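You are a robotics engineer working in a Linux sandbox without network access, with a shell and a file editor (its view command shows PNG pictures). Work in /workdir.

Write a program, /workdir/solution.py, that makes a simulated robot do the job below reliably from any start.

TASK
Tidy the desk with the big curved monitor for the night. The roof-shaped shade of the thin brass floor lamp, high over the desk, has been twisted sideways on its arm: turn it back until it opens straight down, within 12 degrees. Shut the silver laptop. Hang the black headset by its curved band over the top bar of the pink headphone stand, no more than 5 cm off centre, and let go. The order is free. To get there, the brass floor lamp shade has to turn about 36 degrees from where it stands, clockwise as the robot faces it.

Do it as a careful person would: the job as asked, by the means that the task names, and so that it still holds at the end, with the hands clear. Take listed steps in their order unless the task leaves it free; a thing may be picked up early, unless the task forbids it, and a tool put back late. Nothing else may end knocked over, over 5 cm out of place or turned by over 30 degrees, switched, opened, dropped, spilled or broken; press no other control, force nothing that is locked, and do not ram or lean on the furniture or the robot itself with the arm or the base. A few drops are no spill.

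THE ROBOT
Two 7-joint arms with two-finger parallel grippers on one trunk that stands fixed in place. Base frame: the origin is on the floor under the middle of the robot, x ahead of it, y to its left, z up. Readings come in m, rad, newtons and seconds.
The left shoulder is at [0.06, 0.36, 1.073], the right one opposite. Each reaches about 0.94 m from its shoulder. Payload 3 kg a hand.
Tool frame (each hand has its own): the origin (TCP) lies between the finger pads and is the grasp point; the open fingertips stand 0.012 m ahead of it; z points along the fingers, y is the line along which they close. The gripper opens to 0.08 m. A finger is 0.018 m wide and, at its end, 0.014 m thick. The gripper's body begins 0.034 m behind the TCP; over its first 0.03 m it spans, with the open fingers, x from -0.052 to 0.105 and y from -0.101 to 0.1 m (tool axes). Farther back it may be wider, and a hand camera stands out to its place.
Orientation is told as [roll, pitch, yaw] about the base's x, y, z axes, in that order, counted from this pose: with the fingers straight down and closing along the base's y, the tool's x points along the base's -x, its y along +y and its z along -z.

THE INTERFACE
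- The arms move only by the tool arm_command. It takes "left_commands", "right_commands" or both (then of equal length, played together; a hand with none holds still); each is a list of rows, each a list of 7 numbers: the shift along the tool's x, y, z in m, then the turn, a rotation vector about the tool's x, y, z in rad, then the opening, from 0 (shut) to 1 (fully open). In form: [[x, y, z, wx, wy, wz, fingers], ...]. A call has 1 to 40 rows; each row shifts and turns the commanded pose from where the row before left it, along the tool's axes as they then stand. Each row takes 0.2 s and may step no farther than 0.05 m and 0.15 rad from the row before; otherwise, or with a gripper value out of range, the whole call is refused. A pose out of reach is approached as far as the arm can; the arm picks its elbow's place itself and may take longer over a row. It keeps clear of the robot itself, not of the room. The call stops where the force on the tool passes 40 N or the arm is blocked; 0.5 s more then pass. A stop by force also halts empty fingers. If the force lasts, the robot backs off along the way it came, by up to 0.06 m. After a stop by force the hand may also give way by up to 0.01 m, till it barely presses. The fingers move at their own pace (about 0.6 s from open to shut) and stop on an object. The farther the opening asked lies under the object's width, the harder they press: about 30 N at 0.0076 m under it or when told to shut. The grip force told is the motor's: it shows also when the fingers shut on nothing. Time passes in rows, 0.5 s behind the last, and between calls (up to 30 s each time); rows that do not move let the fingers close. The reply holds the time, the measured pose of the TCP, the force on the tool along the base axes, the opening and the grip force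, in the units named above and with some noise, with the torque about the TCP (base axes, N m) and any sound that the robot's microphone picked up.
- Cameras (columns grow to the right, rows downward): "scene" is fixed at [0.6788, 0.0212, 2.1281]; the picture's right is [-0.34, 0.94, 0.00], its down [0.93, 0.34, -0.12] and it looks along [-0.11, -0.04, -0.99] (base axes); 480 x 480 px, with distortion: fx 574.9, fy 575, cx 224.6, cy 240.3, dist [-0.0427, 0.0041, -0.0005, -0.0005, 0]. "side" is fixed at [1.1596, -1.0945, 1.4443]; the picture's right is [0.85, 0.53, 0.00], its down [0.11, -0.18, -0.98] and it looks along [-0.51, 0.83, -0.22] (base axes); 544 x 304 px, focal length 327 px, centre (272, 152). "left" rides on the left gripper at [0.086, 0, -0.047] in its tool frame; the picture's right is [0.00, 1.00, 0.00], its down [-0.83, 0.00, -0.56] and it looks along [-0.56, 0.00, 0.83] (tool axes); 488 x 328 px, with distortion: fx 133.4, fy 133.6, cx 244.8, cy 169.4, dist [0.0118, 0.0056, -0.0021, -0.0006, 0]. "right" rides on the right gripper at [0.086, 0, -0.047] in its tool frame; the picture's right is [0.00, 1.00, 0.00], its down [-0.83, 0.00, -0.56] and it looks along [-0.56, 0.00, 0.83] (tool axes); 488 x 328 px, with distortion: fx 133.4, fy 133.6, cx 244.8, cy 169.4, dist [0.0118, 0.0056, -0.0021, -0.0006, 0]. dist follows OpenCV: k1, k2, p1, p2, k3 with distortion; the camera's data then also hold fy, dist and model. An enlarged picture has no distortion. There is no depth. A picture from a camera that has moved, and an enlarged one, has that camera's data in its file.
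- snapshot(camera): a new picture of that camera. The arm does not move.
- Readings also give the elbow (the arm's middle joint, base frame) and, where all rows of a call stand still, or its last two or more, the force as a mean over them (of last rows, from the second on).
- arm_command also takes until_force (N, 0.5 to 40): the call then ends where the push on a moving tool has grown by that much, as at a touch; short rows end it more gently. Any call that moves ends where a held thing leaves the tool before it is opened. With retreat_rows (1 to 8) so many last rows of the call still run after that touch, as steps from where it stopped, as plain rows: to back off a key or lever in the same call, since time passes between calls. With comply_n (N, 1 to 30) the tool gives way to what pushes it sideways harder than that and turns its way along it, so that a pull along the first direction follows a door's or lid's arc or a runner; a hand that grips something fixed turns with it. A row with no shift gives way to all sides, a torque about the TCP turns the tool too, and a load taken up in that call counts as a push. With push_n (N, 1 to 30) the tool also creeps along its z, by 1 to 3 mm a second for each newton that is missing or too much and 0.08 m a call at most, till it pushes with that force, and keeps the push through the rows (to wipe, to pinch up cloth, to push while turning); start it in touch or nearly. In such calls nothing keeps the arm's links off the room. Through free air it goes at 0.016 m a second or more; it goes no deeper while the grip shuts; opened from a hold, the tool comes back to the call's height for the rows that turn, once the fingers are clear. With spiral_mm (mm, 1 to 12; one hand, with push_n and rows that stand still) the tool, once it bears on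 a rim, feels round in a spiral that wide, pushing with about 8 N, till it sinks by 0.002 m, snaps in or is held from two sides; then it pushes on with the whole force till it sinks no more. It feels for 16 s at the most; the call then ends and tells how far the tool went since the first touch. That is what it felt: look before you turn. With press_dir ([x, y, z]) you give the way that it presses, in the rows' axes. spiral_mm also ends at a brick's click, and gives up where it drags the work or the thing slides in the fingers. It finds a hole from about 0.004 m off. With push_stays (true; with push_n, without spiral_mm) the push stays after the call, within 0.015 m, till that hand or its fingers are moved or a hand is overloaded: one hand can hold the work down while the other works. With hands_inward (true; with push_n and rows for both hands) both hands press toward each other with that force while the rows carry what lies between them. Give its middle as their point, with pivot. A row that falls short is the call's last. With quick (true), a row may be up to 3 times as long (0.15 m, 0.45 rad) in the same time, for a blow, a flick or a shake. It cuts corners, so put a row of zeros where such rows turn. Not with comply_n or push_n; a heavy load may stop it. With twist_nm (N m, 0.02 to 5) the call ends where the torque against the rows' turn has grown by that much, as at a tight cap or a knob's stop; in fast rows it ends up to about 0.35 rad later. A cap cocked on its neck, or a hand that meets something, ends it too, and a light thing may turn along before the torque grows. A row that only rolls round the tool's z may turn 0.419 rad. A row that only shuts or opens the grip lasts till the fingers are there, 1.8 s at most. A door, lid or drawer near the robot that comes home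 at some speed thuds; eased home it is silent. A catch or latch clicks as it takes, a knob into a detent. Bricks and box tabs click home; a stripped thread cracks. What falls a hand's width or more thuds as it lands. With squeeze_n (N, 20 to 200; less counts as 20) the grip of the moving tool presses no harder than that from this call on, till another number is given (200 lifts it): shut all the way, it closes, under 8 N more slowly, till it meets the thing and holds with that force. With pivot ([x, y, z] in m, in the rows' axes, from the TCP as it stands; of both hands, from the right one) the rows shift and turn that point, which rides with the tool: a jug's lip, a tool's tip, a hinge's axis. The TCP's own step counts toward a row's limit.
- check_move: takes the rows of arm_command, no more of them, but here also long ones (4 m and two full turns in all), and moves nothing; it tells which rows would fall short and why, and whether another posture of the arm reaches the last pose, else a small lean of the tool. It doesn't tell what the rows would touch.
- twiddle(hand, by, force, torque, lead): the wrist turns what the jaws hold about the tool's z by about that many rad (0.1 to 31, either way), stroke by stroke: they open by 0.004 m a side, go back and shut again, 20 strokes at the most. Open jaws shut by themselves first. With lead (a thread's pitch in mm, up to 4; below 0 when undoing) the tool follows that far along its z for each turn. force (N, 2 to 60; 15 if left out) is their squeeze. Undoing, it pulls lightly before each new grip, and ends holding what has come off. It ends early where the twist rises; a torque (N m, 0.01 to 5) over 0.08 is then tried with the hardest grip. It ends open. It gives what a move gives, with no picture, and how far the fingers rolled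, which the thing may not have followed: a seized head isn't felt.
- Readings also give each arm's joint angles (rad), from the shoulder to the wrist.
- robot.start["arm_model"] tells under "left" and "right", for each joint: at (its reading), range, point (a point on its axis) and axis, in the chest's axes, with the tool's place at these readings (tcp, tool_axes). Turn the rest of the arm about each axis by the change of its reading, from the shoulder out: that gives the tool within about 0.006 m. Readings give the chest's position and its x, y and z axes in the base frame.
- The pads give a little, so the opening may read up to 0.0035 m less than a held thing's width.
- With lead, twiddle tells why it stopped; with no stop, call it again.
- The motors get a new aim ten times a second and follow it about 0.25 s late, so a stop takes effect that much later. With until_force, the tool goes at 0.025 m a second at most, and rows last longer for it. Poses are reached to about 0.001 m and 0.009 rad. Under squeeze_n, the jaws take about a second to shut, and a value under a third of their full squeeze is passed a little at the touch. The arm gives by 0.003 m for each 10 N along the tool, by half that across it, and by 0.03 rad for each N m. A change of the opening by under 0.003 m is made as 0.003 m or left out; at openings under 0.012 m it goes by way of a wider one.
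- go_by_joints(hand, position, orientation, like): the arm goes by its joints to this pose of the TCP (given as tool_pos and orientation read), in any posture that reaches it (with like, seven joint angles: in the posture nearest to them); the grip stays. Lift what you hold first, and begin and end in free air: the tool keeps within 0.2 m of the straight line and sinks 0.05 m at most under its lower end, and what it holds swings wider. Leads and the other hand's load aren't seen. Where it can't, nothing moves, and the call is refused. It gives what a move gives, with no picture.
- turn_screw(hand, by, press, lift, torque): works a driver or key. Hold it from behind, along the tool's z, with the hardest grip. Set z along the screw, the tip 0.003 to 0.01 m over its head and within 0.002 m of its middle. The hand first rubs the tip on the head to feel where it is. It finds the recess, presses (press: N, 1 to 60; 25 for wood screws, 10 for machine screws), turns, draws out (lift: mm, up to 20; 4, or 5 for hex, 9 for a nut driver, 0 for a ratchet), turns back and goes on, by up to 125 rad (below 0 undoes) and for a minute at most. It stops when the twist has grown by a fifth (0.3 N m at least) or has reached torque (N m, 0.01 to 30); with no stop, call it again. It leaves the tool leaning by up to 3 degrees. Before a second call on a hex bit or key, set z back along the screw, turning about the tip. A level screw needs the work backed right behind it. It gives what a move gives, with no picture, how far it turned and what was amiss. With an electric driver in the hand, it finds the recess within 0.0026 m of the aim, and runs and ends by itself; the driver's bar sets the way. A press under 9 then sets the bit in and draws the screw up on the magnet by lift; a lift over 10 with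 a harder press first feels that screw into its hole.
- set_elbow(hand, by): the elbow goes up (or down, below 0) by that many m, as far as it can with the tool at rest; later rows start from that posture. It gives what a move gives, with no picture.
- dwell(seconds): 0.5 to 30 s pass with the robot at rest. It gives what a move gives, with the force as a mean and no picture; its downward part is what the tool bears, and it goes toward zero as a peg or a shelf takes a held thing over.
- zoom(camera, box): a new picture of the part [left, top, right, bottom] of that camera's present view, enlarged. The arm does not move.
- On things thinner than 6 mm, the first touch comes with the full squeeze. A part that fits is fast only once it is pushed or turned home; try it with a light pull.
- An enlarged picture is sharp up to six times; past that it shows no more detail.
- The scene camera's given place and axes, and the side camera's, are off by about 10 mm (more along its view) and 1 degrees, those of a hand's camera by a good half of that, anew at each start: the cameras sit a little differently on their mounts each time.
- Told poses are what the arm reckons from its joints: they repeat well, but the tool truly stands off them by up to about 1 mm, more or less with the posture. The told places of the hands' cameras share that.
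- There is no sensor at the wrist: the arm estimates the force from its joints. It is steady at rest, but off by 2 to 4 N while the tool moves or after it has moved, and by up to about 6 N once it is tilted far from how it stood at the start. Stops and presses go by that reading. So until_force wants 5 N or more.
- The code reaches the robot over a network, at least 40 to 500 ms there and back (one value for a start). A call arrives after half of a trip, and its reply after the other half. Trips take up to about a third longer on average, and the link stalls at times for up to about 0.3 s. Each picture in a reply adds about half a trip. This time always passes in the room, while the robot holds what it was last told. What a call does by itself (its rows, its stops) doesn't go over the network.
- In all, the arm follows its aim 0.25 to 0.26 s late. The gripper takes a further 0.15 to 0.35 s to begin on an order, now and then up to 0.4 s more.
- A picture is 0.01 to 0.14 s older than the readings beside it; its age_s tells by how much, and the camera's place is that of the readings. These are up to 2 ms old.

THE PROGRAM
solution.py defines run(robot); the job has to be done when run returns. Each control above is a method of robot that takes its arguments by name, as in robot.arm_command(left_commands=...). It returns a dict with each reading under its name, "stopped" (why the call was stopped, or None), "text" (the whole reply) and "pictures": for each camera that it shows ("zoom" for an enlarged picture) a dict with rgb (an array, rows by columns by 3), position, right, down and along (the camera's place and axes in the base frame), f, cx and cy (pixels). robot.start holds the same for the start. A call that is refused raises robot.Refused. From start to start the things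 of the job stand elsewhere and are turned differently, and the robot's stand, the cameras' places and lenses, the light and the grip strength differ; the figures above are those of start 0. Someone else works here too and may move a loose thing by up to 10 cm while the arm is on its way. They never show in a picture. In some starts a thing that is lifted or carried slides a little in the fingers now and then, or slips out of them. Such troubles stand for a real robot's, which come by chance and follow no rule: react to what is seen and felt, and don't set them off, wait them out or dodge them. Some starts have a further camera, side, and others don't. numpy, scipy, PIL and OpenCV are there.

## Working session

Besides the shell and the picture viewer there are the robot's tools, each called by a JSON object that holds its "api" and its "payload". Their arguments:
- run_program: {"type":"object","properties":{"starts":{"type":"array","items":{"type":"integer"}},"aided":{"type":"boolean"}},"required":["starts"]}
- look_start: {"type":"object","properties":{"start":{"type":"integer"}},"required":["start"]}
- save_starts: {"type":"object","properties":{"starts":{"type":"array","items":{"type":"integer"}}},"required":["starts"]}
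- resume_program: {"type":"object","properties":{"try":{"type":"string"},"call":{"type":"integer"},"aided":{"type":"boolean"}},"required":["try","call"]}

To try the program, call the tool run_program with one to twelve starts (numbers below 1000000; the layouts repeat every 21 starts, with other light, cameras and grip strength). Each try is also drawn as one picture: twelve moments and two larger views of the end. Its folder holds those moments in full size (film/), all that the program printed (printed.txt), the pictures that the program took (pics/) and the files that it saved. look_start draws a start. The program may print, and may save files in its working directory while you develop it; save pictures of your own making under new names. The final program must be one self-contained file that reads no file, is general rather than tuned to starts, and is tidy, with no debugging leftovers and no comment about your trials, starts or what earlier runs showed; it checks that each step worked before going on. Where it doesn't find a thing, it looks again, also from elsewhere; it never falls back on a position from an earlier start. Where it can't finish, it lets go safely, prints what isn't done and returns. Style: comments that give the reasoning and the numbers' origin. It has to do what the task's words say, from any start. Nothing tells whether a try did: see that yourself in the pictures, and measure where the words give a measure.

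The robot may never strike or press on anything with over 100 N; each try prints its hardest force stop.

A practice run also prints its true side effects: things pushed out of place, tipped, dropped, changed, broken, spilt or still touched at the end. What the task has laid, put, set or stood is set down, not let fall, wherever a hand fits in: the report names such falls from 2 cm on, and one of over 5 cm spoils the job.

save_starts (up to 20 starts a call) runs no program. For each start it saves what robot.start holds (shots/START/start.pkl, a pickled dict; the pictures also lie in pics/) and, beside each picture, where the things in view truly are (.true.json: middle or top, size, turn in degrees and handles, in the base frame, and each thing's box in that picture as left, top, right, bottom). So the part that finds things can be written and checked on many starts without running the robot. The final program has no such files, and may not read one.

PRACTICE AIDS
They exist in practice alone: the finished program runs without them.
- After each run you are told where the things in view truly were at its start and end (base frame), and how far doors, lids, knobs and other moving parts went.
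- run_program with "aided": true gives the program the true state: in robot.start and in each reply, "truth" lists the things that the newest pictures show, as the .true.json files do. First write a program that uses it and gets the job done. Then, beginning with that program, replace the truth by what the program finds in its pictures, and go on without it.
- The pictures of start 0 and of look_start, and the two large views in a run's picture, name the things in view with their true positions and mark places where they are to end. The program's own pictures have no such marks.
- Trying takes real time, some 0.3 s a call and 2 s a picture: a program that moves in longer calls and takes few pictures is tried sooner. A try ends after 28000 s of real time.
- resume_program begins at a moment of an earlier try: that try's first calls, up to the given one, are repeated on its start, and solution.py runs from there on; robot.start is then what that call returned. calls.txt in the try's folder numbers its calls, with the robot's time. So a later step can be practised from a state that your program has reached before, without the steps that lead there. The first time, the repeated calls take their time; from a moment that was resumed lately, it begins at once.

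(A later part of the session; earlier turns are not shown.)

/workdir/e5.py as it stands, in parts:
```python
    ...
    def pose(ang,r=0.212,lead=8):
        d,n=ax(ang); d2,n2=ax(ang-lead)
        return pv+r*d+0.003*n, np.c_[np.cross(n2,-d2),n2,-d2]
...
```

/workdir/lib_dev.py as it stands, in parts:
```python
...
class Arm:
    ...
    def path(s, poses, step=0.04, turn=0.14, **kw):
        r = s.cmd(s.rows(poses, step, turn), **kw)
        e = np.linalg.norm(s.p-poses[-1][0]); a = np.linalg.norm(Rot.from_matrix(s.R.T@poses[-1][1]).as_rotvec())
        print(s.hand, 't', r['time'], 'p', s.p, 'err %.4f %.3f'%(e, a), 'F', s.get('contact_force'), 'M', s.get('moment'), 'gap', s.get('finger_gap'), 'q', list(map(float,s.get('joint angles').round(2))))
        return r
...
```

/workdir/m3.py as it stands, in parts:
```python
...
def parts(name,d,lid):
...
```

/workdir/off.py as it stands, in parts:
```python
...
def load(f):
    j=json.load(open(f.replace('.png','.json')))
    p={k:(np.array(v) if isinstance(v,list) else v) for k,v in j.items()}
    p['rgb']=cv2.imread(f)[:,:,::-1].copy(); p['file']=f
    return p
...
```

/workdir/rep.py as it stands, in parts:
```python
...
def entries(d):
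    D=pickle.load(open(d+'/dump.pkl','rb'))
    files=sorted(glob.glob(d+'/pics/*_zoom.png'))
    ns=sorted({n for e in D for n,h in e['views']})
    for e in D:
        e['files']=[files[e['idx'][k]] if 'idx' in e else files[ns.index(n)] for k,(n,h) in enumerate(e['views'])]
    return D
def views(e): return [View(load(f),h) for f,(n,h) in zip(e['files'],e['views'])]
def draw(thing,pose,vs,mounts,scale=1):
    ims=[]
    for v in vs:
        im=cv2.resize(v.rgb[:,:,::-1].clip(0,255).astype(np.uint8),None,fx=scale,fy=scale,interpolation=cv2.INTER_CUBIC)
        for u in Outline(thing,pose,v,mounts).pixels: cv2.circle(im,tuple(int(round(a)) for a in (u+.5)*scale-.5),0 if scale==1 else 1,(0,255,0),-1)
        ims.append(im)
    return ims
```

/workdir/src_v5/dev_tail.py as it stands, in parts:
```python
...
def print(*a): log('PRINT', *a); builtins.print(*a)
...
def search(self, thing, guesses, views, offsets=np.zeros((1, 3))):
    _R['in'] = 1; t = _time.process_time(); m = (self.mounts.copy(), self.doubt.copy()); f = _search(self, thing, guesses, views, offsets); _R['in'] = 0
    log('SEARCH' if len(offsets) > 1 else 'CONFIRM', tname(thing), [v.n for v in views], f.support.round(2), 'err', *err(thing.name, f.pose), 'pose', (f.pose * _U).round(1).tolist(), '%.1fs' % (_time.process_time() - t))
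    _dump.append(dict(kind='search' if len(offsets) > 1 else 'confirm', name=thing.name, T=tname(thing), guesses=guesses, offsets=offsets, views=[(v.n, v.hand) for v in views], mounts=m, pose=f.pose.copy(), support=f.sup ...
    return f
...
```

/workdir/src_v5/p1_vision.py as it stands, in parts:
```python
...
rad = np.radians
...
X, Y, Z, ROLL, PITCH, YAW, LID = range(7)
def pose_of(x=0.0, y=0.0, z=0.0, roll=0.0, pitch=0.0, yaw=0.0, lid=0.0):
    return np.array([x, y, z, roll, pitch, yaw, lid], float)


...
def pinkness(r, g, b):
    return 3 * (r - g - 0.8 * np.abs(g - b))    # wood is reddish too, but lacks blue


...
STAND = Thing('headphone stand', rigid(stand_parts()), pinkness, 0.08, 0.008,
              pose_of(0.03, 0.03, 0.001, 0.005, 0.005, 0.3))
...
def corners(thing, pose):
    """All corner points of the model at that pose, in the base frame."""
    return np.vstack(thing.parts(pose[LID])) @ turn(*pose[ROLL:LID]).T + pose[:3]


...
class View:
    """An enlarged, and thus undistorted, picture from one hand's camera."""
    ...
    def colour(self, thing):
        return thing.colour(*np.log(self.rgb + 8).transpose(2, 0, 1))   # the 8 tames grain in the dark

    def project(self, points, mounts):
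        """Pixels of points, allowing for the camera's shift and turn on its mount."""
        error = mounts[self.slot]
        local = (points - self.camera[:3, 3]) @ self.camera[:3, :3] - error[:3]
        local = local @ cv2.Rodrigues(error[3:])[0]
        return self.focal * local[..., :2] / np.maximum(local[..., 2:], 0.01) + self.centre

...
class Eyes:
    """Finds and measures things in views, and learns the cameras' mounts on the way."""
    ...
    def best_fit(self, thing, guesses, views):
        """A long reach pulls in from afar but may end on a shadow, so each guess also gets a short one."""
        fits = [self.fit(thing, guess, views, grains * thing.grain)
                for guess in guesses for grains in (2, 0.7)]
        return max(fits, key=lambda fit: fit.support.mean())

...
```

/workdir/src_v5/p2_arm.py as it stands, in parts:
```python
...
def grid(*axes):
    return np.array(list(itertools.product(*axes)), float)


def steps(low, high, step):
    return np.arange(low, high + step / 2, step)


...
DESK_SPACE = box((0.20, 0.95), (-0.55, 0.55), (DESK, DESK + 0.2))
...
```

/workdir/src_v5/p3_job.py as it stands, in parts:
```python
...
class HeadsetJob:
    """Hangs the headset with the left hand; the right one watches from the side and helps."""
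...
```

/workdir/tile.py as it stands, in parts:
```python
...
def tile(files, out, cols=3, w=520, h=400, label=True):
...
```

{"api": "run_program", "payload": {"starts": [1008,1009,1010,1011,1012,1013,1014,1015,1016,1017,1018,1019]}}

```text
start 1008: the program ran to its end; ended at 221 s after 121 calls; force stops 0; side effects: none; picture: runs/033_start1008/film.png
truly, at the start (base frame, m): brass floor lamp shade middle [0.711, 0.067, 1.32], turned to -36.0 degrees (shut -40.0, open 40.0); silver laptop lid middle [0.785, -0.242, 0.844], turned to 104.1 degrees (shut 0.0, open 130.0); headset middle [0.417, 0.048, 0.813], turned -9.0 degrees; headphone stand middle [0.528, 0.22, 0.812], turned -90.0 degrees
truly, at the end (base frame, m): brass floor lamp shade middle [0.71, 0.061, 1.322], turned to 0.1 degrees (shut -40.0, open 40.0); silver laptop lid middle [0.66, -0.175, 0.739], turned to -0.0 degrees (shut 0.0, open 130.0); headset middle [0.538, 0.22, 0.828], turned 90.0 degrees; headphone stand middle [0.527, 0.22, 0.812], turned -90.0 degrees
truly, parts that move: brass floor lamp shade turns from -40 (shut) to 40 (open) degrees: -36 at the start, -36.1 to 0.1 on the way, 0.1 at the end; silver laptop lid turns from 0 (shut) to 130 (open) degrees: 104.1 at the start, -0 to 104.1 on the way, -0 at the end; brass floor lamp switch turns from -12 (shut) to 12 (open) degrees: -12 at the start, -12 to -12 on the way, -12 at the end; silver laptop power button slides from 0 (shut) to 2 (open) mm: -0 at the start, -0 to -0 on the way, -0 at the end; mist diffuser lid turns from 0 (shut) to 100 (open) degrees: -0 at the start, -0 to -0 on the way, -0 at the end; mist diffuser mist button slides from 0 (shut) to 2 (open) mm: -0 at the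 start, -0 to -0 on the way, -0 at the end
Done.

start 1009: the program ran to its end; ended at 195 s after 119 calls; force stops 0; side effects: none; picture: runs/033_start1009/film.png
truly, at the start (base frame, m): brass floor lamp shade middle [0.661, 0.017, 1.32], turned to -36.0 degrees (shut -40.0, open 40.0); silver laptop lid middle [0.735, -0.292, 0.844], turned to 104.1 degrees (shut 0.0, open 130.0); headset middle [0.407, 0.027, 0.813], turned 90.0 degrees; headphone stand middle [0.478, 0.17, 0.812], turned -90.0 degrees
truly, at the end (base frame, m): brass floor lamp shade middle [0.66, 0.009, 1.322], turned to -0.6 degrees (shut -40.0, open 40.0); silver laptop lid middle [0.61, -0.225, 0.739], turned to -0.0 degrees (shut 0.0, open 130.0); headset middle [0.488, 0.17, 0.828], turned 90.0 degrees; headphone stand middle [0.478, 0.17, 0.812], turned -90.0 degrees
truly, parts that move: brass floor lamp shade turns from -40 (shut) to 40 (open) degrees: -36 at the start, -36.4 to -0.6 on the way, -0.6 at the end; silver laptop lid turns from 0 (shut) to 130 (open) degrees: 104.1 at the start, -0 to 104.3 on the way, -0 at the end; brass floor lamp switch turns from -12 (shut) to 12 (open) degrees: -12 at the start, -12 to -12 on the way, -12 at the end; silver laptop power button slides from 0 (shut) to 2 (open) mm: -0 at the start, -0 to -0 on the way, -0 at the end; mist diffuser lid turns from 0 (shut) to 100 (open) degrees: -0 at the start, -0 to -0 on the way, -0 at the end; mist diffuser mist button slides from 0 (shut) to 2 (open) mm: -0 at the start, -0 to -0 on the way, -0 at the end
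Done.

start 1010: the program ran to its end; ended at 218 s after 121 calls; force stops 0; side effects: none; picture: runs/033_start1010/film.png
truly, at the start (base frame, m): brass floor lamp shade middle [0.661, 0.017, 1.32], turned to -36.0 degrees (shut -40.0, open 40.0); silver laptop lid middle [0.735, -0.292, 0.844], turned to 104.1 degrees (shut 0.0, open 130.0); headset middle [0.37, -0.046, 0.813], turned 0.0 degrees; headphone stand middle [0.478, 0.17, 0.812], turned -90.0 degrees
truly, at the end (base frame, m): brass floor lamp shade middle [0.659, 0.008, 1.322], turned to -0.4 degrees (shut -40.0, open 40.0); silver laptop lid middle [0.61, -0.225, 0.739], turned to -0.0 degrees (shut 0.0, open 130.0); headset middle [0.488, 0.171, 0.828], turned 90.0 degrees; headphone stand middle [0.478, 0.17, 0.812], turned -90.0 degrees
truly, parts that move: brass floor lamp shade turns from -40 (shut) to 40 (open) degrees: -36 at the start, -36.4 to -0.4 on the way, -0.4 at the end; silver laptop lid turns from 0 (shut) to 130 (open) degrees: 104.1 at the start, -0 to 104.3 on the way, -0 at the end; silver laptop power button slides from 0 (shut) to 2 (open) mm: -0 at the start, -0 to -0 on the way, -0 at the end; brass floor lamp switch turns from -12 (shut) to 12 (open) degrees: -12 at the start, -12 to -12 on the way, -12 at the end; mist diffuser lid turns from 0 (shut) to 100 (open) degrees: -0 at the start, -0 to -0 on the way, -0 at the end; mist diffuser mist button slides from 0 (shut) to 2 (open) mm: -0 at the start, -0 to -0 on the way, -0 at the end
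Done.

start 1011: the program ran to its end; ended at 221 s after 121 calls; force stops 0; side effects: none; picture: runs/033_start1011/film.png
truly, at the start (base frame, m): brass floor lamp shade middle [0.611, -0.033, 1.32], turned to -36.0 degrees (shut -40.0, open 40.0); silver laptop lid middle [0.685, -0.342, 0.844], turned to 104.1 degrees (shut 0.0, open 130.0); headset middle [0.317, -0.054, 0.813], turned 175.0 degrees; headphone stand middle [0.428, 0.12, 0.812], turned -90.0 degrees; brass floor lamp switch middle [0.741, -0.04, 1.337], turned to -12.0 degrees (shut -12.0, open 12.0)
truly, at the end (base frame, m): brass floor lamp shade middle [0.61, -0.041, 1.322], turned to -0.9 degrees (shut -40.0, open 40.0); silver laptop lid middle [0.56, -0.275, 0.739], turned to -0.0 degrees (shut 0.0, open 130.0); headset middle [0.438, 0.12, 0.828], turned -90.0 degrees; headphone stand middle [0.428, 0.12, 0.812], turned -90.0 degrees
truly, parts that move: brass floor lamp shade turns from -40 (shut) to 40 (open) degrees: -36 at the start, -36 to -0.9 on the way, -0.9 at the end; silver laptop lid turns from 0 (shut) to 130 (open) degrees: 104.1 at the start, -0 to 104.1 on the way, -0 at the end; brass floor lamp switch turns from -12 (shut) to 12 (open) degrees: -12 at the start, -12 to -12 on the way, -12 at the end; silver laptop power button slides from 0 (shut) to 2 (open) mm: -0 at the start, -0 to -0 on the way, -0 at the end; mist diffuser lid turns from 0 (shut) to 100 (open) degrees: -0 at the start, -0 to -0 on the way, -0 at the end; mist diffuser mist button slides from 0 (shut) to 2 (open) mm: -0 at the start, -0 to -0 on the way, -0 at the end
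Done.

start 1012: the program ran to its end; ended at 220 s after 120 calls; force stops 0; side effects: none; picture: runs/033_start1012/film.png
truly, at the start (base frame, m): brass floor lamp shade middle [0.711, -0.033, 1.32], turned to -36.0 degrees (shut -40.0, open 40.0); silver laptop lid middle [0.786, -0.342, 0.844], turned to 104.1 degrees (shut 0.0, open 130.0); headset middle [0.45, -0.015, 0.813], turned -86.0 degrees; headphone stand middle [0.528, 0.12, 0.812], turned -90.0 degrees
truly, at the end (base frame, m): brass floor lamp shade middle [0.709, -0.041, 1.322], turned to -0.3 degrees (shut -40.0, open 40.0); silver laptop lid middle [0.66, -0.275, 0.739], turned to -0.0 degrees (shut 0.0, open 130.0); headset middle [0.538, 0.12, 0.828], turned -90.0 degrees; headphone stand middle [0.528, 0.12, 0.812], turned -90.0 degrees
truly, parts that move: brass floor lamp shade turns from -40 (shut) to 40 (open) degrees: -36 at the start, -36 to -0.3 on the way, -0.3 at the end; silver laptop lid turns from 0 (shut) to 130 (open) degrees: 104.1 at the start, -0 to 104.9 on the way, -0 at the end; brass floor lamp switch turns from -12 (shut) to 12 (open) degrees: -12 at the start, -12 to -12 on the way, -12 at the end; silver laptop power button slides from 0 (shut) to 2 (open) mm: -0 at the start, -0 to -0 on the way, -0 at the end; mist diffuser lid turns from 0 (shut) to 100 (open) degrees: -0 at the start, -0 to -0 on the way, -0 at the end; mist diffuser mist button slides from 0 (shut) to 2 (open) mm: -0 at the start, -0 to -0 on the way, -0 at the end
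Done.

start 1013: the program ran to its end; ended at 961 s after 325 calls; force stops 3, the hardest at 40 N; side effects: headset tipped; headset on the floor; headset was dropped, not set down; picture: runs/033_start1013/film.png
truly, at the start (base frame, m): brass floor lamp shade middle [0.711, 0.067, 1.32], turned to -36.0 degrees (shut -40.0, open 40.0); silver laptop lid middle [0.786, -0.242, 0.844], turned to 104.1 degrees (shut 0.0, open 130.0); headset middle [0.46, 0.092, 0.813], turned -94.0 degrees; headphone stand middle [0.528, 0.22, 0.812], turned -90.0 degrees
truly, at the end (base frame, m): brass floor lamp shade middle [0.708, 0.056, 1.322], turned to -0.7 degrees (shut -40.0, open 40.0); silver laptop lid middle [0.66, -0.175, 0.739], turned to -0.0 degrees (shut 0.0, open 130.0); headset middle [0.295, -0.157, 0.028], turned -104.0 degrees; headphone stand middle [0.528, 0.22, 0.812], turned -90.0 degrees
truly, parts that move: brass floor lamp shade turns from -40 (shut) to 40 (open) degrees: -36 at the start, -36 to -0.7 on the way, -0.7 at the end; silver laptop lid turns from 0 (shut) to 130 (open) degrees: 104.1 at the start, -0 to 104.2 on the way, -0 at the end; silver laptop power button slides from 0 (shut) to 2 (open) mm: -0 at the start, -0 to -0 on the way, -0 at the end; mist diffuser lid turns from 0 (shut) to 100 (open) degrees: -0 at the start, -0 to -0 on the way, -0 at the end; brass floor lamp switch turns from -12 (shut) to 12 (open) degrees: -12 at the start, -12 to -12 on the way, -12 at the end; mist diffuser mist button slides from 0 (shut) to 2 (open) mm: -0 at the start, -0 to -0 on the way, -0 at the end
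Hanging the headset: the headset is no longer where it was
Hanging the headset: the left hand was stopped: stopped in row 17 (left hand): the force on the tool passed its limit at 40 N (the readings are from after the stop); the commanded pose is now the measured one
Hanging the headset: the left hand was stopped: stopped in row 24 (left hand): the arm was blocked (hand on something outside); the commanded pose is now the measured one
Hanging the headset: the left hand was stopped: stopped in row 23 (left hand): the force on the tool passed its limit at 40 N (the readings are from after the stop); the commanded pose is now the measured one
Hanging the headset: the headset was not found
Hanging the headset: the headset was not found
Hanging the headset: the left hand was stopped: stopped in row 26 (left hand): the force on the tool passed its limit at 40 N (the readings are from after the stop); the commanded pose is now the measured one
Hanging the headset: the headset was not found
Not done: Hanging the headset

start 1014: the program ran to its end; ended at 233 s after 120 calls; force stops 0; side effects: none; picture: runs/033_start1014/film.png
truly, at the start (base frame, m): brass floor lamp shade middle [0.661, 0.017, 1.32], turned to -36.0 degrees (shut -40.0, open 40.0); silver laptop lid middle [0.735, -0.292, 0.844], turned to 104.1 degrees (shut 0.0, open 130.0); headset middle [0.395, 0.048, 0.813], turned 89.0 degrees; headphone stand middle [0.478, 0.17, 0.812], turned -90.0 degrees
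truly, at the end (base frame, m): brass floor lamp shade middle [0.66, 0.01, 1.322], turned to -0.7 degrees (shut -40.0, open 40.0); silver laptop lid middle [0.61, -0.225, 0.739], turned to -0.0 degrees (shut 0.0, open 130.0); headset middle [0.488, 0.17, 0.828], turned 90.0 degrees; headphone stand middle [0.478, 0.17, 0.812], turned -90.0 degrees
truly, parts that move: brass floor lamp shade turns from -40 (shut) to 40 (open) degrees: -36 at the start, -36 to -0.7 on the way, -0.7 at the end; silver laptop lid turns from 0 (shut) to 130 (open) degrees: 104.1 at the start, -0 to 104.2 on the way, -0 at the end; brass floor lamp switch turns from -12 (shut) to 12 (open) degrees: -12 at the start, -12 to -12 on the way, -12 at the end; silver laptop power button slides from 0 (shut) to 2 (open) mm: -0 at the start, -0 to -0 on the way, -0 at the end; mist diffuser lid turns from 0 (shut) to 100 (open) degrees: -0 at the start, -0 to -0 on the way, -0 at the end; mist diffuser mist button slides from 0 (shut) to 2 (open) mm: -0 at the start, -0 to -0 on the way, -0 at the end
Done.

start 1015: the program ran to its end; ended at 193 s after 122 calls; force stops 1, the hardest at 55 N; side effects: none; picture: runs/033_start1015/film.png
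truly, at the start (base frame, m): brass floor lamp shade middle [0.61, -0.083, 1.32], turned to -36.0 degrees (shut -40.0, open 40.0); silver laptop lid middle [0.685, -0.392, 0.844], turned to 104.1 degrees (shut 0.0, open 130.0); headset middle [0.355, -0.051, 0.813], turned 84.0 degrees; headphone stand middle [0.428, 0.07, 0.812], turned -90.0 degrees; brass floor lamp switch middle [0.741, -0.09, 1.337], turned to -12.0 degrees (shut -12.0, open 12.0)
truly, at the end (base frame, m): brass floor lamp shade middle [0.61, -0.09, 1.322], turned to -0.9 degrees (shut -40.0, open 40.0); silver laptop lid middle [0.56, -0.325, 0.739], turned to -0.0 degrees (shut 0.0, open 130.0); headset middle [0.438, 0.069, 0.828], turned 90.0 degrees; headphone stand middle [0.428, 0.07, 0.812], turned -90.0 degrees
truly, parts that move: brass floor lamp shade turns from -40 (shut) to 40 (open) degrees: -36 at the start, -36.4 to -0.9 on the way, -0.9 at the end; silver laptop lid turns from 0 (shut) to 130 (open) degrees: 104.1 at the start, -0 to 104.2 on the way, -0 at the end; brass floor lamp switch turns from -12 (shut) to 12 (open) degrees: -12 at the start, -12 to -12 on the way, -12 at the end; silver laptop power button slides from 0 (shut) to 2 (open) mm: -0 at the start, -0 to -0 on the way, -0 at the end; mist diffuser lid turns from 0 (shut) to 100 (open) degrees: -0 at the start, -0 to -0 on the way, -0 at the end; mist diffuser mist button slides from 0 (shut) to 2 (open) mm: -0 at the start, -0 to -0 on the way, -0 at the end
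Done.

start 1016: the program ran to its end; ended at 218 s after 133 calls; force stops 0; side effects: none; picture: runs/033_start1016/film.png
truly, at the start (base frame, m): brass floor lamp shade middle [0.661, -0.083, 1.32], turned to -36.0 degrees (shut -40.0, open 40.0); silver laptop lid middle [0.736, -0.392, 0.844], turned to 104.1 degrees (shut 0.0, open 130.0); headset middle [0.359, -0.178, 0.813], turned 178.0 degrees; headphone stand middle [0.478, 0.07, 0.812], turned -90.0 degrees
truly, at the end (base frame, m): brass floor lamp shade middle [0.66, -0.091, 1.322], turned to -0.6 degrees (shut -40.0, open 40.0); silver laptop lid middle [0.61, -0.325, 0.739], turned to -0.0 degrees (shut 0.0, open 130.0); headset middle [0.487, 0.07, 0.828], turned -90.0 degrees; headphone stand middle [0.477, 0.07, 0.812], turned -90.0 degrees
truly, parts that move: brass floor lamp shade turns from -40 (shut) to 40 (open) degrees: -36 at the start, -36 to -0.6 on the way, -0.6 at the end; silver laptop lid turns from 0 (shut) to 130 (open) degrees: 104.1 at the start, -0 to 104.2 on the way, -0 at the end; silver laptop power button slides from 0 (shut) to 2 (open) mm: -0 at the start, -0 to -0 on the way, -0 at the end; brass floor lamp switch turns from -12 (shut) to 12 (open) degrees: -12 at the start, -12 to -12 on the way, -12 at the end; mist diffuser lid turns from 0 (shut) to 100 (open) degrees: -0 at the start, -0 to -0 on the way, -0 at the end; mist diffuser mist button slides from 0 (shut) to 2 (open) mm: -0 at the start, -0 to -0 on the way, -0 at the end
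Done.

start 1017: the program ran to its end; ended at 214 s after 121 calls; force stops 0; side effects: none; picture: runs/033_start1017/film.png
truly, at the start (base frame, m): brass floor lamp shade middle [0.661, -0.033, 1.32], turned to -36.0 degrees (shut -40.0, open 40.0); silver laptop lid middle [0.735, -0.342, 0.844], turned to 104.1 degrees (shut 0.0, open 130.0); headset middle [0.415, -0.001, 0.813], turned 93.0 degrees; headphone stand middle [0.478, 0.12, 0.812], turned -90.0 degrees
truly, at the end (base frame, m): brass floor lamp shade middle [0.659, -0.04, 1.322], turned to -0.6 degrees (shut -40.0, open 40.0); silver laptop lid middle [0.609, -0.275, 0.739], turned to -0.0 degrees (shut 0.0, open 130.0); headset middle [0.488, 0.12, 0.828], turned 91.0 degrees; headphone stand middle [0.478, 0.12, 0.812], turned -90.0 degrees
truly, parts that move: brass floor lamp shade turns from -40 (shut) to 40 (open) degrees: -36 at the start, -36.3 to -0.6 on the way, -0.6 at the end; silver laptop lid turns from 0 (shut) to 130 (open) degrees: 104.1 at the start, -0 to 104.1 on the way, -0 at the end; brass floor lamp switch turns from -12 (shut) to 12 (open) degrees: -12 at the start, -12 to -12 on the way, -12 at the end; silver laptop power button slides from 0 (shut) to 2 (open) mm: -0 at the start, -0 to -0 on the way, -0 at the end; mist diffuser lid turns from 0 (shut) to 100 (open) degrees: -0 at the start, -0 to -0 on the way, -0 at the end; mist diffuser mist button slides from 0 (shut) to 2 (open) mm: -0 at the start, -0 to -0 on the way, -0 at the end
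Done.

start 1018: the program ran to its end; ended at 240 s after 123 calls; force stops 0; side effects: none; picture: runs/033_start1018/film.png
truly, at the start (base frame, m): brass floor lamp shade middle [0.611, -0.033, 1.32], turned to -36.0 degrees (shut -40.0, open 40.0); silver laptop lid middle [0.685, -0.342, 0.844], turned to 104.1 degrees (shut 0.0, open 130.0); headset middle [0.312, -0.056, 0.813], turned -5.0 degrees; headphone stand middle [0.428, 0.12, 0.812], turned -90.0 degrees; brass floor lamp switch middle [0.741, -0.04, 1.337], turned to -12.0 degrees (shut -12.0, open 12.0)
truly, at the end (base frame, m): brass floor lamp shade middle [0.609, -0.041, 1.322], turned to -0.3 degrees (shut -40.0, open 40.0); silver laptop lid middle [0.56, -0.275, 0.739], turned to -0.0 degrees (shut 0.0, open 130.0); headset middle [0.438, 0.12, 0.828], turned 90.0 degrees; headphone stand middle [0.428, 0.12, 0.812], turned -90.0 degrees
truly, parts that move: brass floor lamp shade turns from -40 (shut) to 40 (open) degrees: -36 at the start, -40 to -0.3 on the way, -0.3 at the end; silver laptop lid turns from 0 (shut) to 130 (open) degrees: 104.1 at the start, -0 to 104.2 on the way, -0 at the end; brass floor lamp switch turns from -12 (shut) to 12 (open) degrees: -12 at the start, -12 to -12 on the way, -12 at the end; silver laptop power button slides from 0 (shut) to 2 (open) mm: -0 at the start, -0 to -0 on the way, -0 at the end; mist diffuser lid turns from 0 (shut) to 100 (open) degrees: -0 at the start, -0 to -0 on the way, -0 at the end; mist diffuser mist button slides from 0 (shut) to 2 (open) mm: -0 at the start, -0 to -0 on the way, -0 at the end
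Done.

start 1019: the program ran to its end; ended at 198 s after 120 calls; force stops 0; side effects: none; picture: runs/033_start1019/film.png
truly, at the start (base frame, m): brass floor lamp shade middle [0.661, 0.017, 1.32], turned to -36.0 degrees (shut -40.0, open 40.0); silver laptop lid middle [0.735, -0.292, 0.844], turned to 104.1 degrees (shut 0.0, open 130.0); headset middle [0.389, 0.052, 0.813], turned 97.0 degrees; headphone stand middle [0.478, 0.17, 0.812], turned -90.0 degrees
truly, at the end (base frame, m): brass floor lamp shade middle [0.66, 0.009, 1.322], turned to -0.5 degrees (shut -40.0, open 40.0); silver laptop lid middle [0.61, -0.225, 0.739], turned to -0.0 degrees (shut 0.0, open 130.0); headset middle [0.488, 0.17, 0.828], turned 91.0 degrees; headphone stand middle [0.478, 0.17, 0.812], turned -90.0 degrees
truly, parts that move: brass floor lamp shade turns from -40 (shut) to 40 (open) degrees: -36 at the start, -36.4 to -0.5 on the way, -0.5 at the end; silver laptop lid turns from 0 (shut) to 130 (open) degrees: 104.1 at the start, -0 to 104.1 on the way, -0 at the end; brass floor lamp switch turns from -12 (shut) to 12 (open) degrees: -12 at the start, -12 to -12 on the way, -12 at the end; silver laptop power button slides from 0 (shut) to 2 (open) mm: -0 at the start, -0 to -0 on the way, -0 at the end; mist diffuser lid turns from 0 (shut) to 100 (open) degrees: -0 at the start, -0 to -0 on the way, -0 at the end; mist diffuser mist button slides from 0 (shut) to 2 (open) mm: -0 at the start, -0 to -0 on the way, -0 at the end
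Done.
```

View /workdir/runs/033_start1013/film.png

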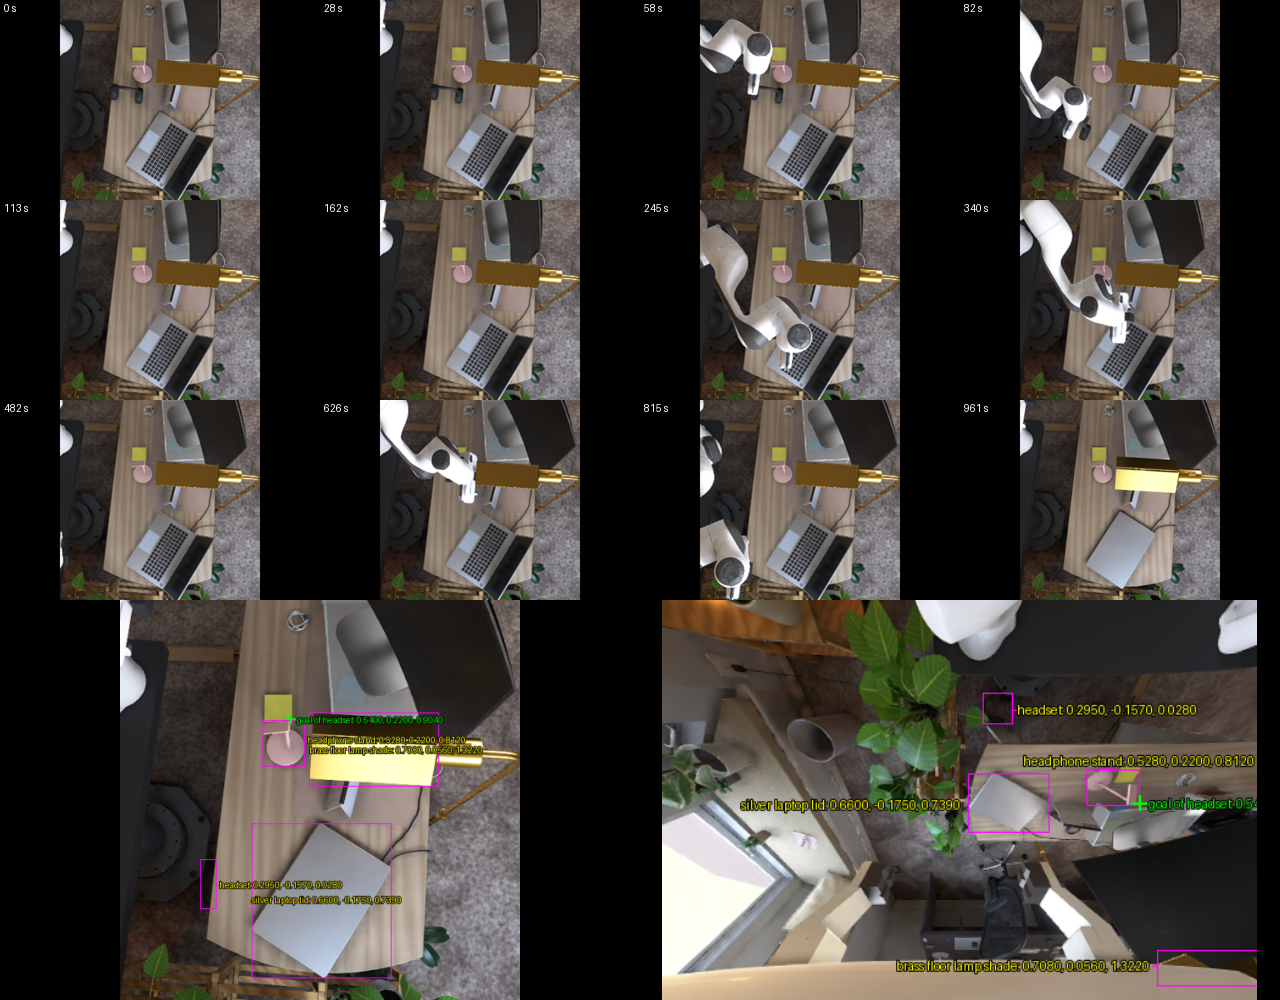

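```bash
cd /workdir && ls runs/033_start1013; sed -n 20,75p runs/033_start1013/calls.txt | cut -c1-230; ls runs/033_start1013/pics | grep png | head -40 | tr '\n' ' '
```

```text
calls.txt
film
film.png
pics
printed.txt
solution.py
20 31.9 s zoom
21 32.1 s zoom
22 34.3 s arm_command
23 35.9 s arm_command
24 40.9 s arm_command
25 41.0 s zoom
26 41.8 s arm_command
27 41.9 s zoom
28 45.0 s arm_command
29 45.1 s zoom
30 50.6 s arm_command
31 52.4 s go_by_joints
32 52.5 s zoom
33 52.6 s zoom
34 57.6 s arm_command
35 57.7 s zoom
36 60.1 s arm_command
37 60.2 s zoom
38 62.8 s arm_command
39 62.9 s zoom
40 64.2 s arm_command
41 64.3 s zoom
42 66.6 s arm_command
43 68.8 s arm_command
44 70.0 s arm_command
45 70.1 s zoom
46 72.6 s arm_command
47 72.7 s zoom
48 81.6 s arm_command
49 90.2 s arm_command
50 94.9 s arm_command
51 95.7 s arm_command
52 99.1 s arm_command
53 99.2 s zoom
54 99.3 s zoom
55 100.7 s arm_command
56 105.1 s arm_command
57 106.6 s arm_command
58 107.6 s arm_command
59 109.0 s arm_command
60 113.2 s arm_command
61 116.5 s arm_command
62 116.7 s zoom
63 116.8 s zoom
64 120.3 s arm_command
65 120.4 s zoom
66 122.0 s arm_command
67 122.1 s zoom
68 124.7 s arm_command
69 124.8 s zoom
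70 129.0 s arm_command
71 129.1 s zoom
72 129.2 s zoom
73 153.7 s arm_command
74 153.8 s zoom
75 158.1 s arm_command
000_left.png 000_right.png 000_scene.png 000_side.png 006_zoom.png 007_zoom.png 011_zoom.png 012_zoom.png 015_zoom.png 017_zoom.png 019_zoom.png 024_zoom.png 025_zoom.png 031_zoom.png 033_zoom.png 035_zoom.png 039_zoom.png 040_zoom.png 043_zoom.png 045_zoom.png 048_zoom.png 050_zoom.png 055_zoom.png 057_zoom.png 066_zoom.png 067_zoom.png 077_zoom.png 078_zoom.png 081_zoom.png 083_zoom.png 085_zoom.png 088_zoom.png 089_zoom.png 092_zoom.png 096_zoom.png 097_zoom.png 099_zoom.png 101_zoom.png 103_zoom.png 106_zoom.png 
```

```bash
cd /workdir && cat > t9.py <<'E'
from rep import *
d='runs/033_start1013/pics/%03d_zoom.png'
def V(n,h='left'): return View(load(d%n),h)
eyes=Eyes(); ims=[]
space=DESK_SPACE
tiles=grid(*[steps(low+0.08,high,0.2) for low,high in zip(space.min(0),space.max(0))][:2])
thing,att=HeadsetJob.STAND_KINDS[0]
span=steps(-0.1,0.1,thing.grain)
for far,near in (((11,12),(15,17,19)),((24,25),(31,33,35))):
    vs=[V(far[0]),V(far[1],'right')]
    f=eyes.search(thing,[a+pose_of(*t) for a in att for t in tiles],vs,grid(span,span,[0])); print('far',f.support,f.pose*U)
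    ims+=draw(STAND,f.pose,vs,f.mounts)
    vs=[V(n) for n in near]
    f=eyes.best_fit(STAND,[f.pose+pose_of(yaw=rad(y)) for y in range(-180,180,30)],vs); print('near',f.support,f.pose*U)
    ims+=draw(STAND,f.pose,vs,f.mounts)
tile(ims,'view/a.png',5,380,330)
E
python3 t9.py
```

```text
far [0.4595 0.3571] [ 278.11   -450.7742  721.0761    0.0044    0.0133  -50.5788    0.    ]
near [0.5142 0.5122 0.4141] [ 282.1835 -449.2214  721.1548    0.5364    0.0761 -101.482     0.    ]
far [0.5714 0.4259] [ 272.6263 -475.1584  721.0657    0.188    -0.0615  -48.5947    0.    ]
near [0.5479 0.5479 0.4773] [ 276.7207 -482.9297  720.89      0.4112   -0.1802  -41.5568    0.    ]
```

View /workdir/view/a.png

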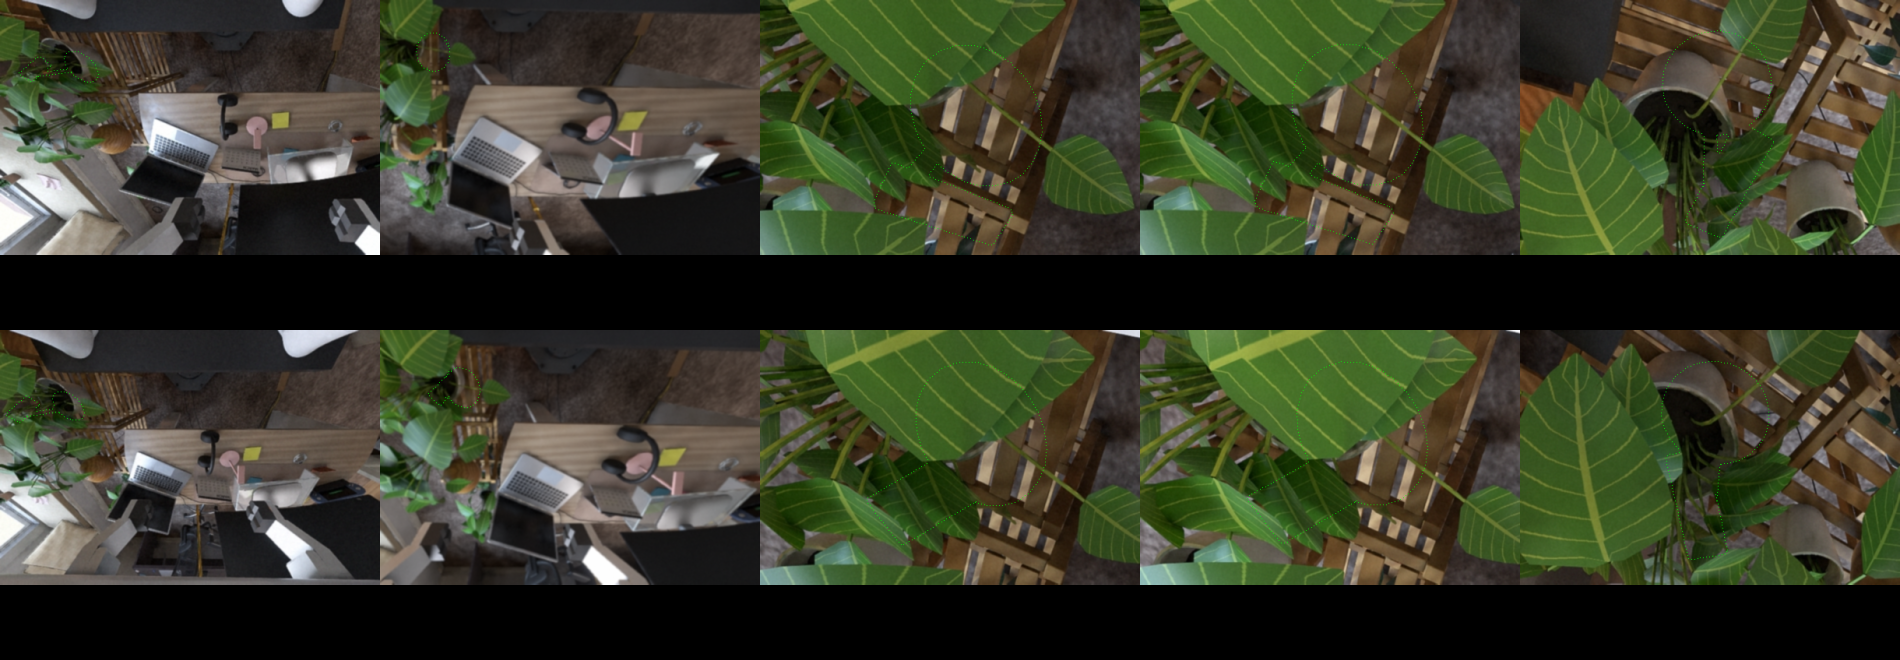

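```bash
cd /workdir && ls -d runs/0{1[5-9],2,3}* | while read d; do [ -f $d/dump.pkl ] && echo $d; done | sed 's/_start.*//' | uniq -c | tr '\n' ' '; cat > t10.py <<'E'
from rep import *
from multiprocessing import Pool
def mask(thing,pose,v,mounts):
    px=v.project(corners(thing,pose),mounts); b=np.cumsum([0]+[len(p) for p in thing.parts(pose[LID])])
    m=np.zeros(v.size[::-1],np.uint8)
    for lo,hi in zip(b,b[1:]): cv2.fillConvexPoly(m,np.round(cv2.convexHull(px[lo:hi].astype(np.float32))).astype(np.int32),1)
    return m
def one(d):
    try: D=entries(d)
    except Exception as ex: return None
    if 'T' not in D[0]: return None
    S=[e for e in D if e['T']=='STAND']
    if len(S)<2 or S[0]['kind']!='search' or S[1]['support'].mean()<0.8: return None
    out=[]
    for e in S[:2]:
        for v in views(e)[:2]:
            m=mask(STAND,e['pose'],v,e['mounts'][0]); c=v.colour(STAND)
            k=np.ones((3,3),np.uint8); ins=cv2.erode(m,k,iterations=2)>0; ring=(cv2.dilate(m,k,iterations=8)>0)&(cv2.dilate(m,k,iterations=3)==0)
            out.append([np.median(c[ins]),np.median(c[ring]),np.median(c),*np.percentile(c,[5,90])])
    return d,np.array(out)
R=[r for r in Pool(2).map(one,[d for d in sorted(glob.glob('runs/02[2-9]*')+glob.glob('runs/03*')) if glob.glob(d+'/dump.pkl')]) if r]
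A=np.array([r[1] for r in R]); print(A.shape)
for k,n in enumerate(['far L','far R','near1','near2']):
    print(n)
    for j,m in enumerate(['inside','ring','median','p5','p90']): print('  ',m,np.percentile(A[:,k,j],[0,5,50,95,100]).round(2))
    print('   in-median',np.percentile(A[:,k,0]-A[:,k,2],[0,5,50,95,100]).round(2),' ring-median',np.percentile(A[:,k,1]-A[:,k,2],[0,5,50,95,100]).round(2))
E
python3 t10.py
python3 - <<'E'
import sys; sys.path.insert(0,'/workdir')
from rep import *
ims=[]
for n,h in ((11,'left'),(12,'right'),(31,'left')):
    v=View(load('/workdir/runs/033_start1013/pics/%03d_zoom.png'%n),h); c=v.colour(STAND); print(v.size,np.median(c))
    ims.append(cv2.applyColorMap(((c+0.6)/1.2*255).clip(0,255).astype(np.uint8),cv2.COLORMAP_JET))
tile(ims,'/workdir/view/a.png',3,600,410)
E
```

```text
     12 runs/015       1 runs/016       1 runs/017       1 runs/018       1 runs/019       1 runs/020       1 runs/021      12 runs/022       1 runs/024       6 runs/025       6 runs/026       8 runs/027       6 runs/028      12 runs/029       6 runs/030       4 runs/031      10 runs/032 (67, 4, 5)
far L
   inside [0.21 0.43 0.55 0.64 0.69]
   ring [-0.02  0.05  0.13  0.19  0.21]
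   median [-0.17 -0.07  0.02  0.09  0.13]
   p5 [-1.89 -1.83 -1.36 -0.55 -0.43]
   p90 [0.11 0.16 0.25 0.31 0.32]
   in-median [0.38 0.46 0.53 0.57 0.58]  ring-median [0.03 0.06 0.11 0.16 0.2 ]
far R
   inside [0.19 0.38 0.54 0.67 0.7 ]
   ring [-0.01  0.04  0.13  0.26  0.28]
   median [-0.07  0.    0.09  0.19  0.23]
   p5 [-2.78 -2.68 -1.82 -0.39 -0.37]
   p90 [0.16 0.22 0.28 0.39 0.43]
   in-median [0.25 0.37 0.46 0.51 0.53]  ring-median [-0.    0.01  0.03  0.1   0.12]
near1
   inside [0.2  0.4  0.53 0.66 0.68]
   ring [0.02 0.08 0.18 0.27 0.3 ]
   median [-0.01  0.06  0.14  0.19  0.22]
   p5 [-1.85 -1.76 -1.67 -1.56 -1.53]
   p90 [0.2  0.37 0.49 0.61 0.65]
   in-median [0.15 0.28 0.38 0.5  0.52]  ring-median [-0.01 -0.    0.04  0.09  0.14]
near2
   inside [0.27 0.43 0.56 0.67 0.68]
   ring [0.03 0.1  0.2  0.28 0.34]
   median [0.01 0.08 0.16 0.22 0.23]
   p5 [-1.9  -1.83 -1.75 -1.69 -1.66]
   p90 [0.22 0.38 0.52 0.64 0.66]
   in-median [0.2  0.31 0.4  0.47 0.49]  ring-median [-0.01 -0.01  0.04  0.11  0.14]
[488 327] -0.0075601093
[488 327] 0.05915307
[488 327] -2.4377651
```

View /workdir/view/a.png

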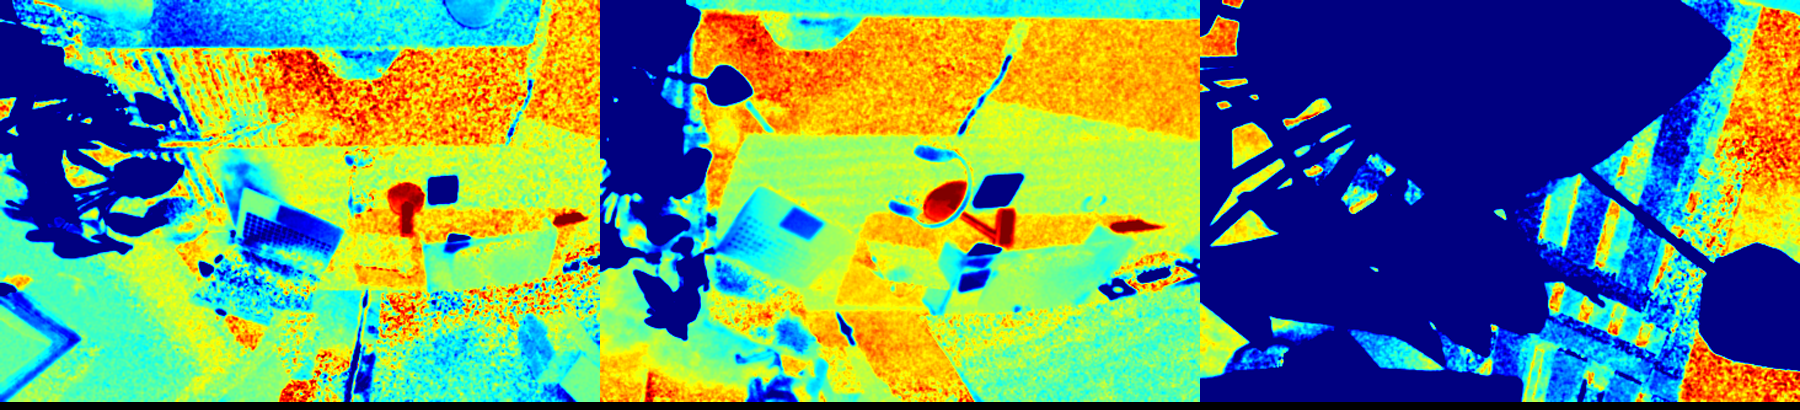

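```bash
cd /workdir && cat > t11.py <<'E'
from rep import *
from multiprocessing import Pool
def mk(lo): return STAND._replace(colour=lambda r,g,b: np.maximum(pinkness(r,g,b),lo))
VAR={'old':STAND,'-.15':mk(-0.15),'0':mk(0.0)}
tiles=grid(*[steps(low+0.08,high,0.2) for low,high in zip(DESK_SPACE.min(0),DESK_SPACE.max(0))][:2])
att=HeadsetJob.STAND_KINDS[0][1]; span=steps(-0.1,0.1,STAND.grain)
def far(vs,true,mounts=None):
    out=[]
    for T in VAR.values():
        eyes=Eyes()
        if mounts: eyes.mounts,eyes.doubt=mounts
        f=eyes.search(T,[a+pose_of(*t) for a in att for t in tiles],vs,grid(span,span,[0]))
        ft=[t for t in tiles if np.abs(t-true[:2]).max()>0.17]
        g=eyes.search(T,[a+pose_of(*t) for a in att for t in ft],vs,grid(span,span,[0]))
        out.append([np.linalg.norm(f.pose[:2]-true[:2])<0.025,f.support.mean(),g.support.mean()])
    return out
def one(d):
    if d.endswith('1013'):
        V=lambda n,h:View(load(d+'/pics/%03d_zoom.png'%n),h)
        return [(d,n,far([V(n,'left'),V(n+1,'right')],np.array([.53,.22]))) for n in (11,24)]
    D=entries(d); S=[e for e in D if e['T']=='STAND']
    out=[]
    for a,b in zip(S,S[1:]):
        if a['kind']=='search' and len(a['views'])==2 and b['kind']=='fit' and b['support'].mean()>0.75 and len(out)<2:
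            out.append((d,a['views'][0][0],far(views(a),b['pose'],a['mounts'])))
    return out
ds=[d for d in sorted(glob.glob('runs/02[7-9]*')+glob.glob('runs/03[02]*')) if glob.glob(d+'/dump.pkl')]+['runs/033_start1013']
R=sum(Pool(2).map(one,ds,1),[]); pickle.dump(R,open('t11.pkl','wb'))
A=np.array([r[2] for r in R]); print(A.shape)
for k,n in enumerate(VAR):
    ok=A[:,k,0]>0
    print(n,'found',ok.sum(),'true',np.percentile(A[ok,k,1],[0,5,50]).round(2),'false',np.percentile(A[:,k,2],[50,95,100]).round(2),'margin',np.percentile((A[:,k,1]-A[:,k,2])[ok],[0,5,50]).round(2))
for r in R:
    if not all(x[0] for x in r[2]): print(r[0],r[1],np.round(r[2],2).tolist())
for name,T in VAR.items():
    res=[]
    for near,p in (((15,17,19),(.278,-.451)),((31,33,35),(.273,-.475))):
        vs=[View(load('runs/033_start1013/pics/%03d_zoom.png'%n),'left') for n in near]
        res.append(Eyes().best_fit(T,[pose_of(*p,.721,yaw=rad(y)) for y in range(-180,180,30)],vs).support.mean())
    print(name,'near false',np.round(res,2))
E
timeout 570 python3 t11.py
```

```text
(78, 3, 3)
old found 76 true [0.45 0.61 0.73] false [0.38 0.47 0.52] margin [-0.01  0.2   0.35]
-.15 found 78 true [0.44 0.65 0.75] false [0.34 0.45 0.49] margin [0.11 0.28 0.41]
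0 found 78 true [0.43 0.63 0.75] false [0.33 0.46 0.5 ] margin [0.11 0.27 0.42]
runs/033_start1013 11 [[0.0, 0.41, 0.41], [1.0, 0.44, 0.33], [1.0, 0.43, 0.33]]
runs/033_start1013 24 [[0.0, 0.5, 0.5], [1.0, 0.66, 0.35], [1.0, 0.5, 0.32]]
old near false [0.47 0.48]
-.15 near false [0.19 0.13]
0 near false [0.11 0.09]
```

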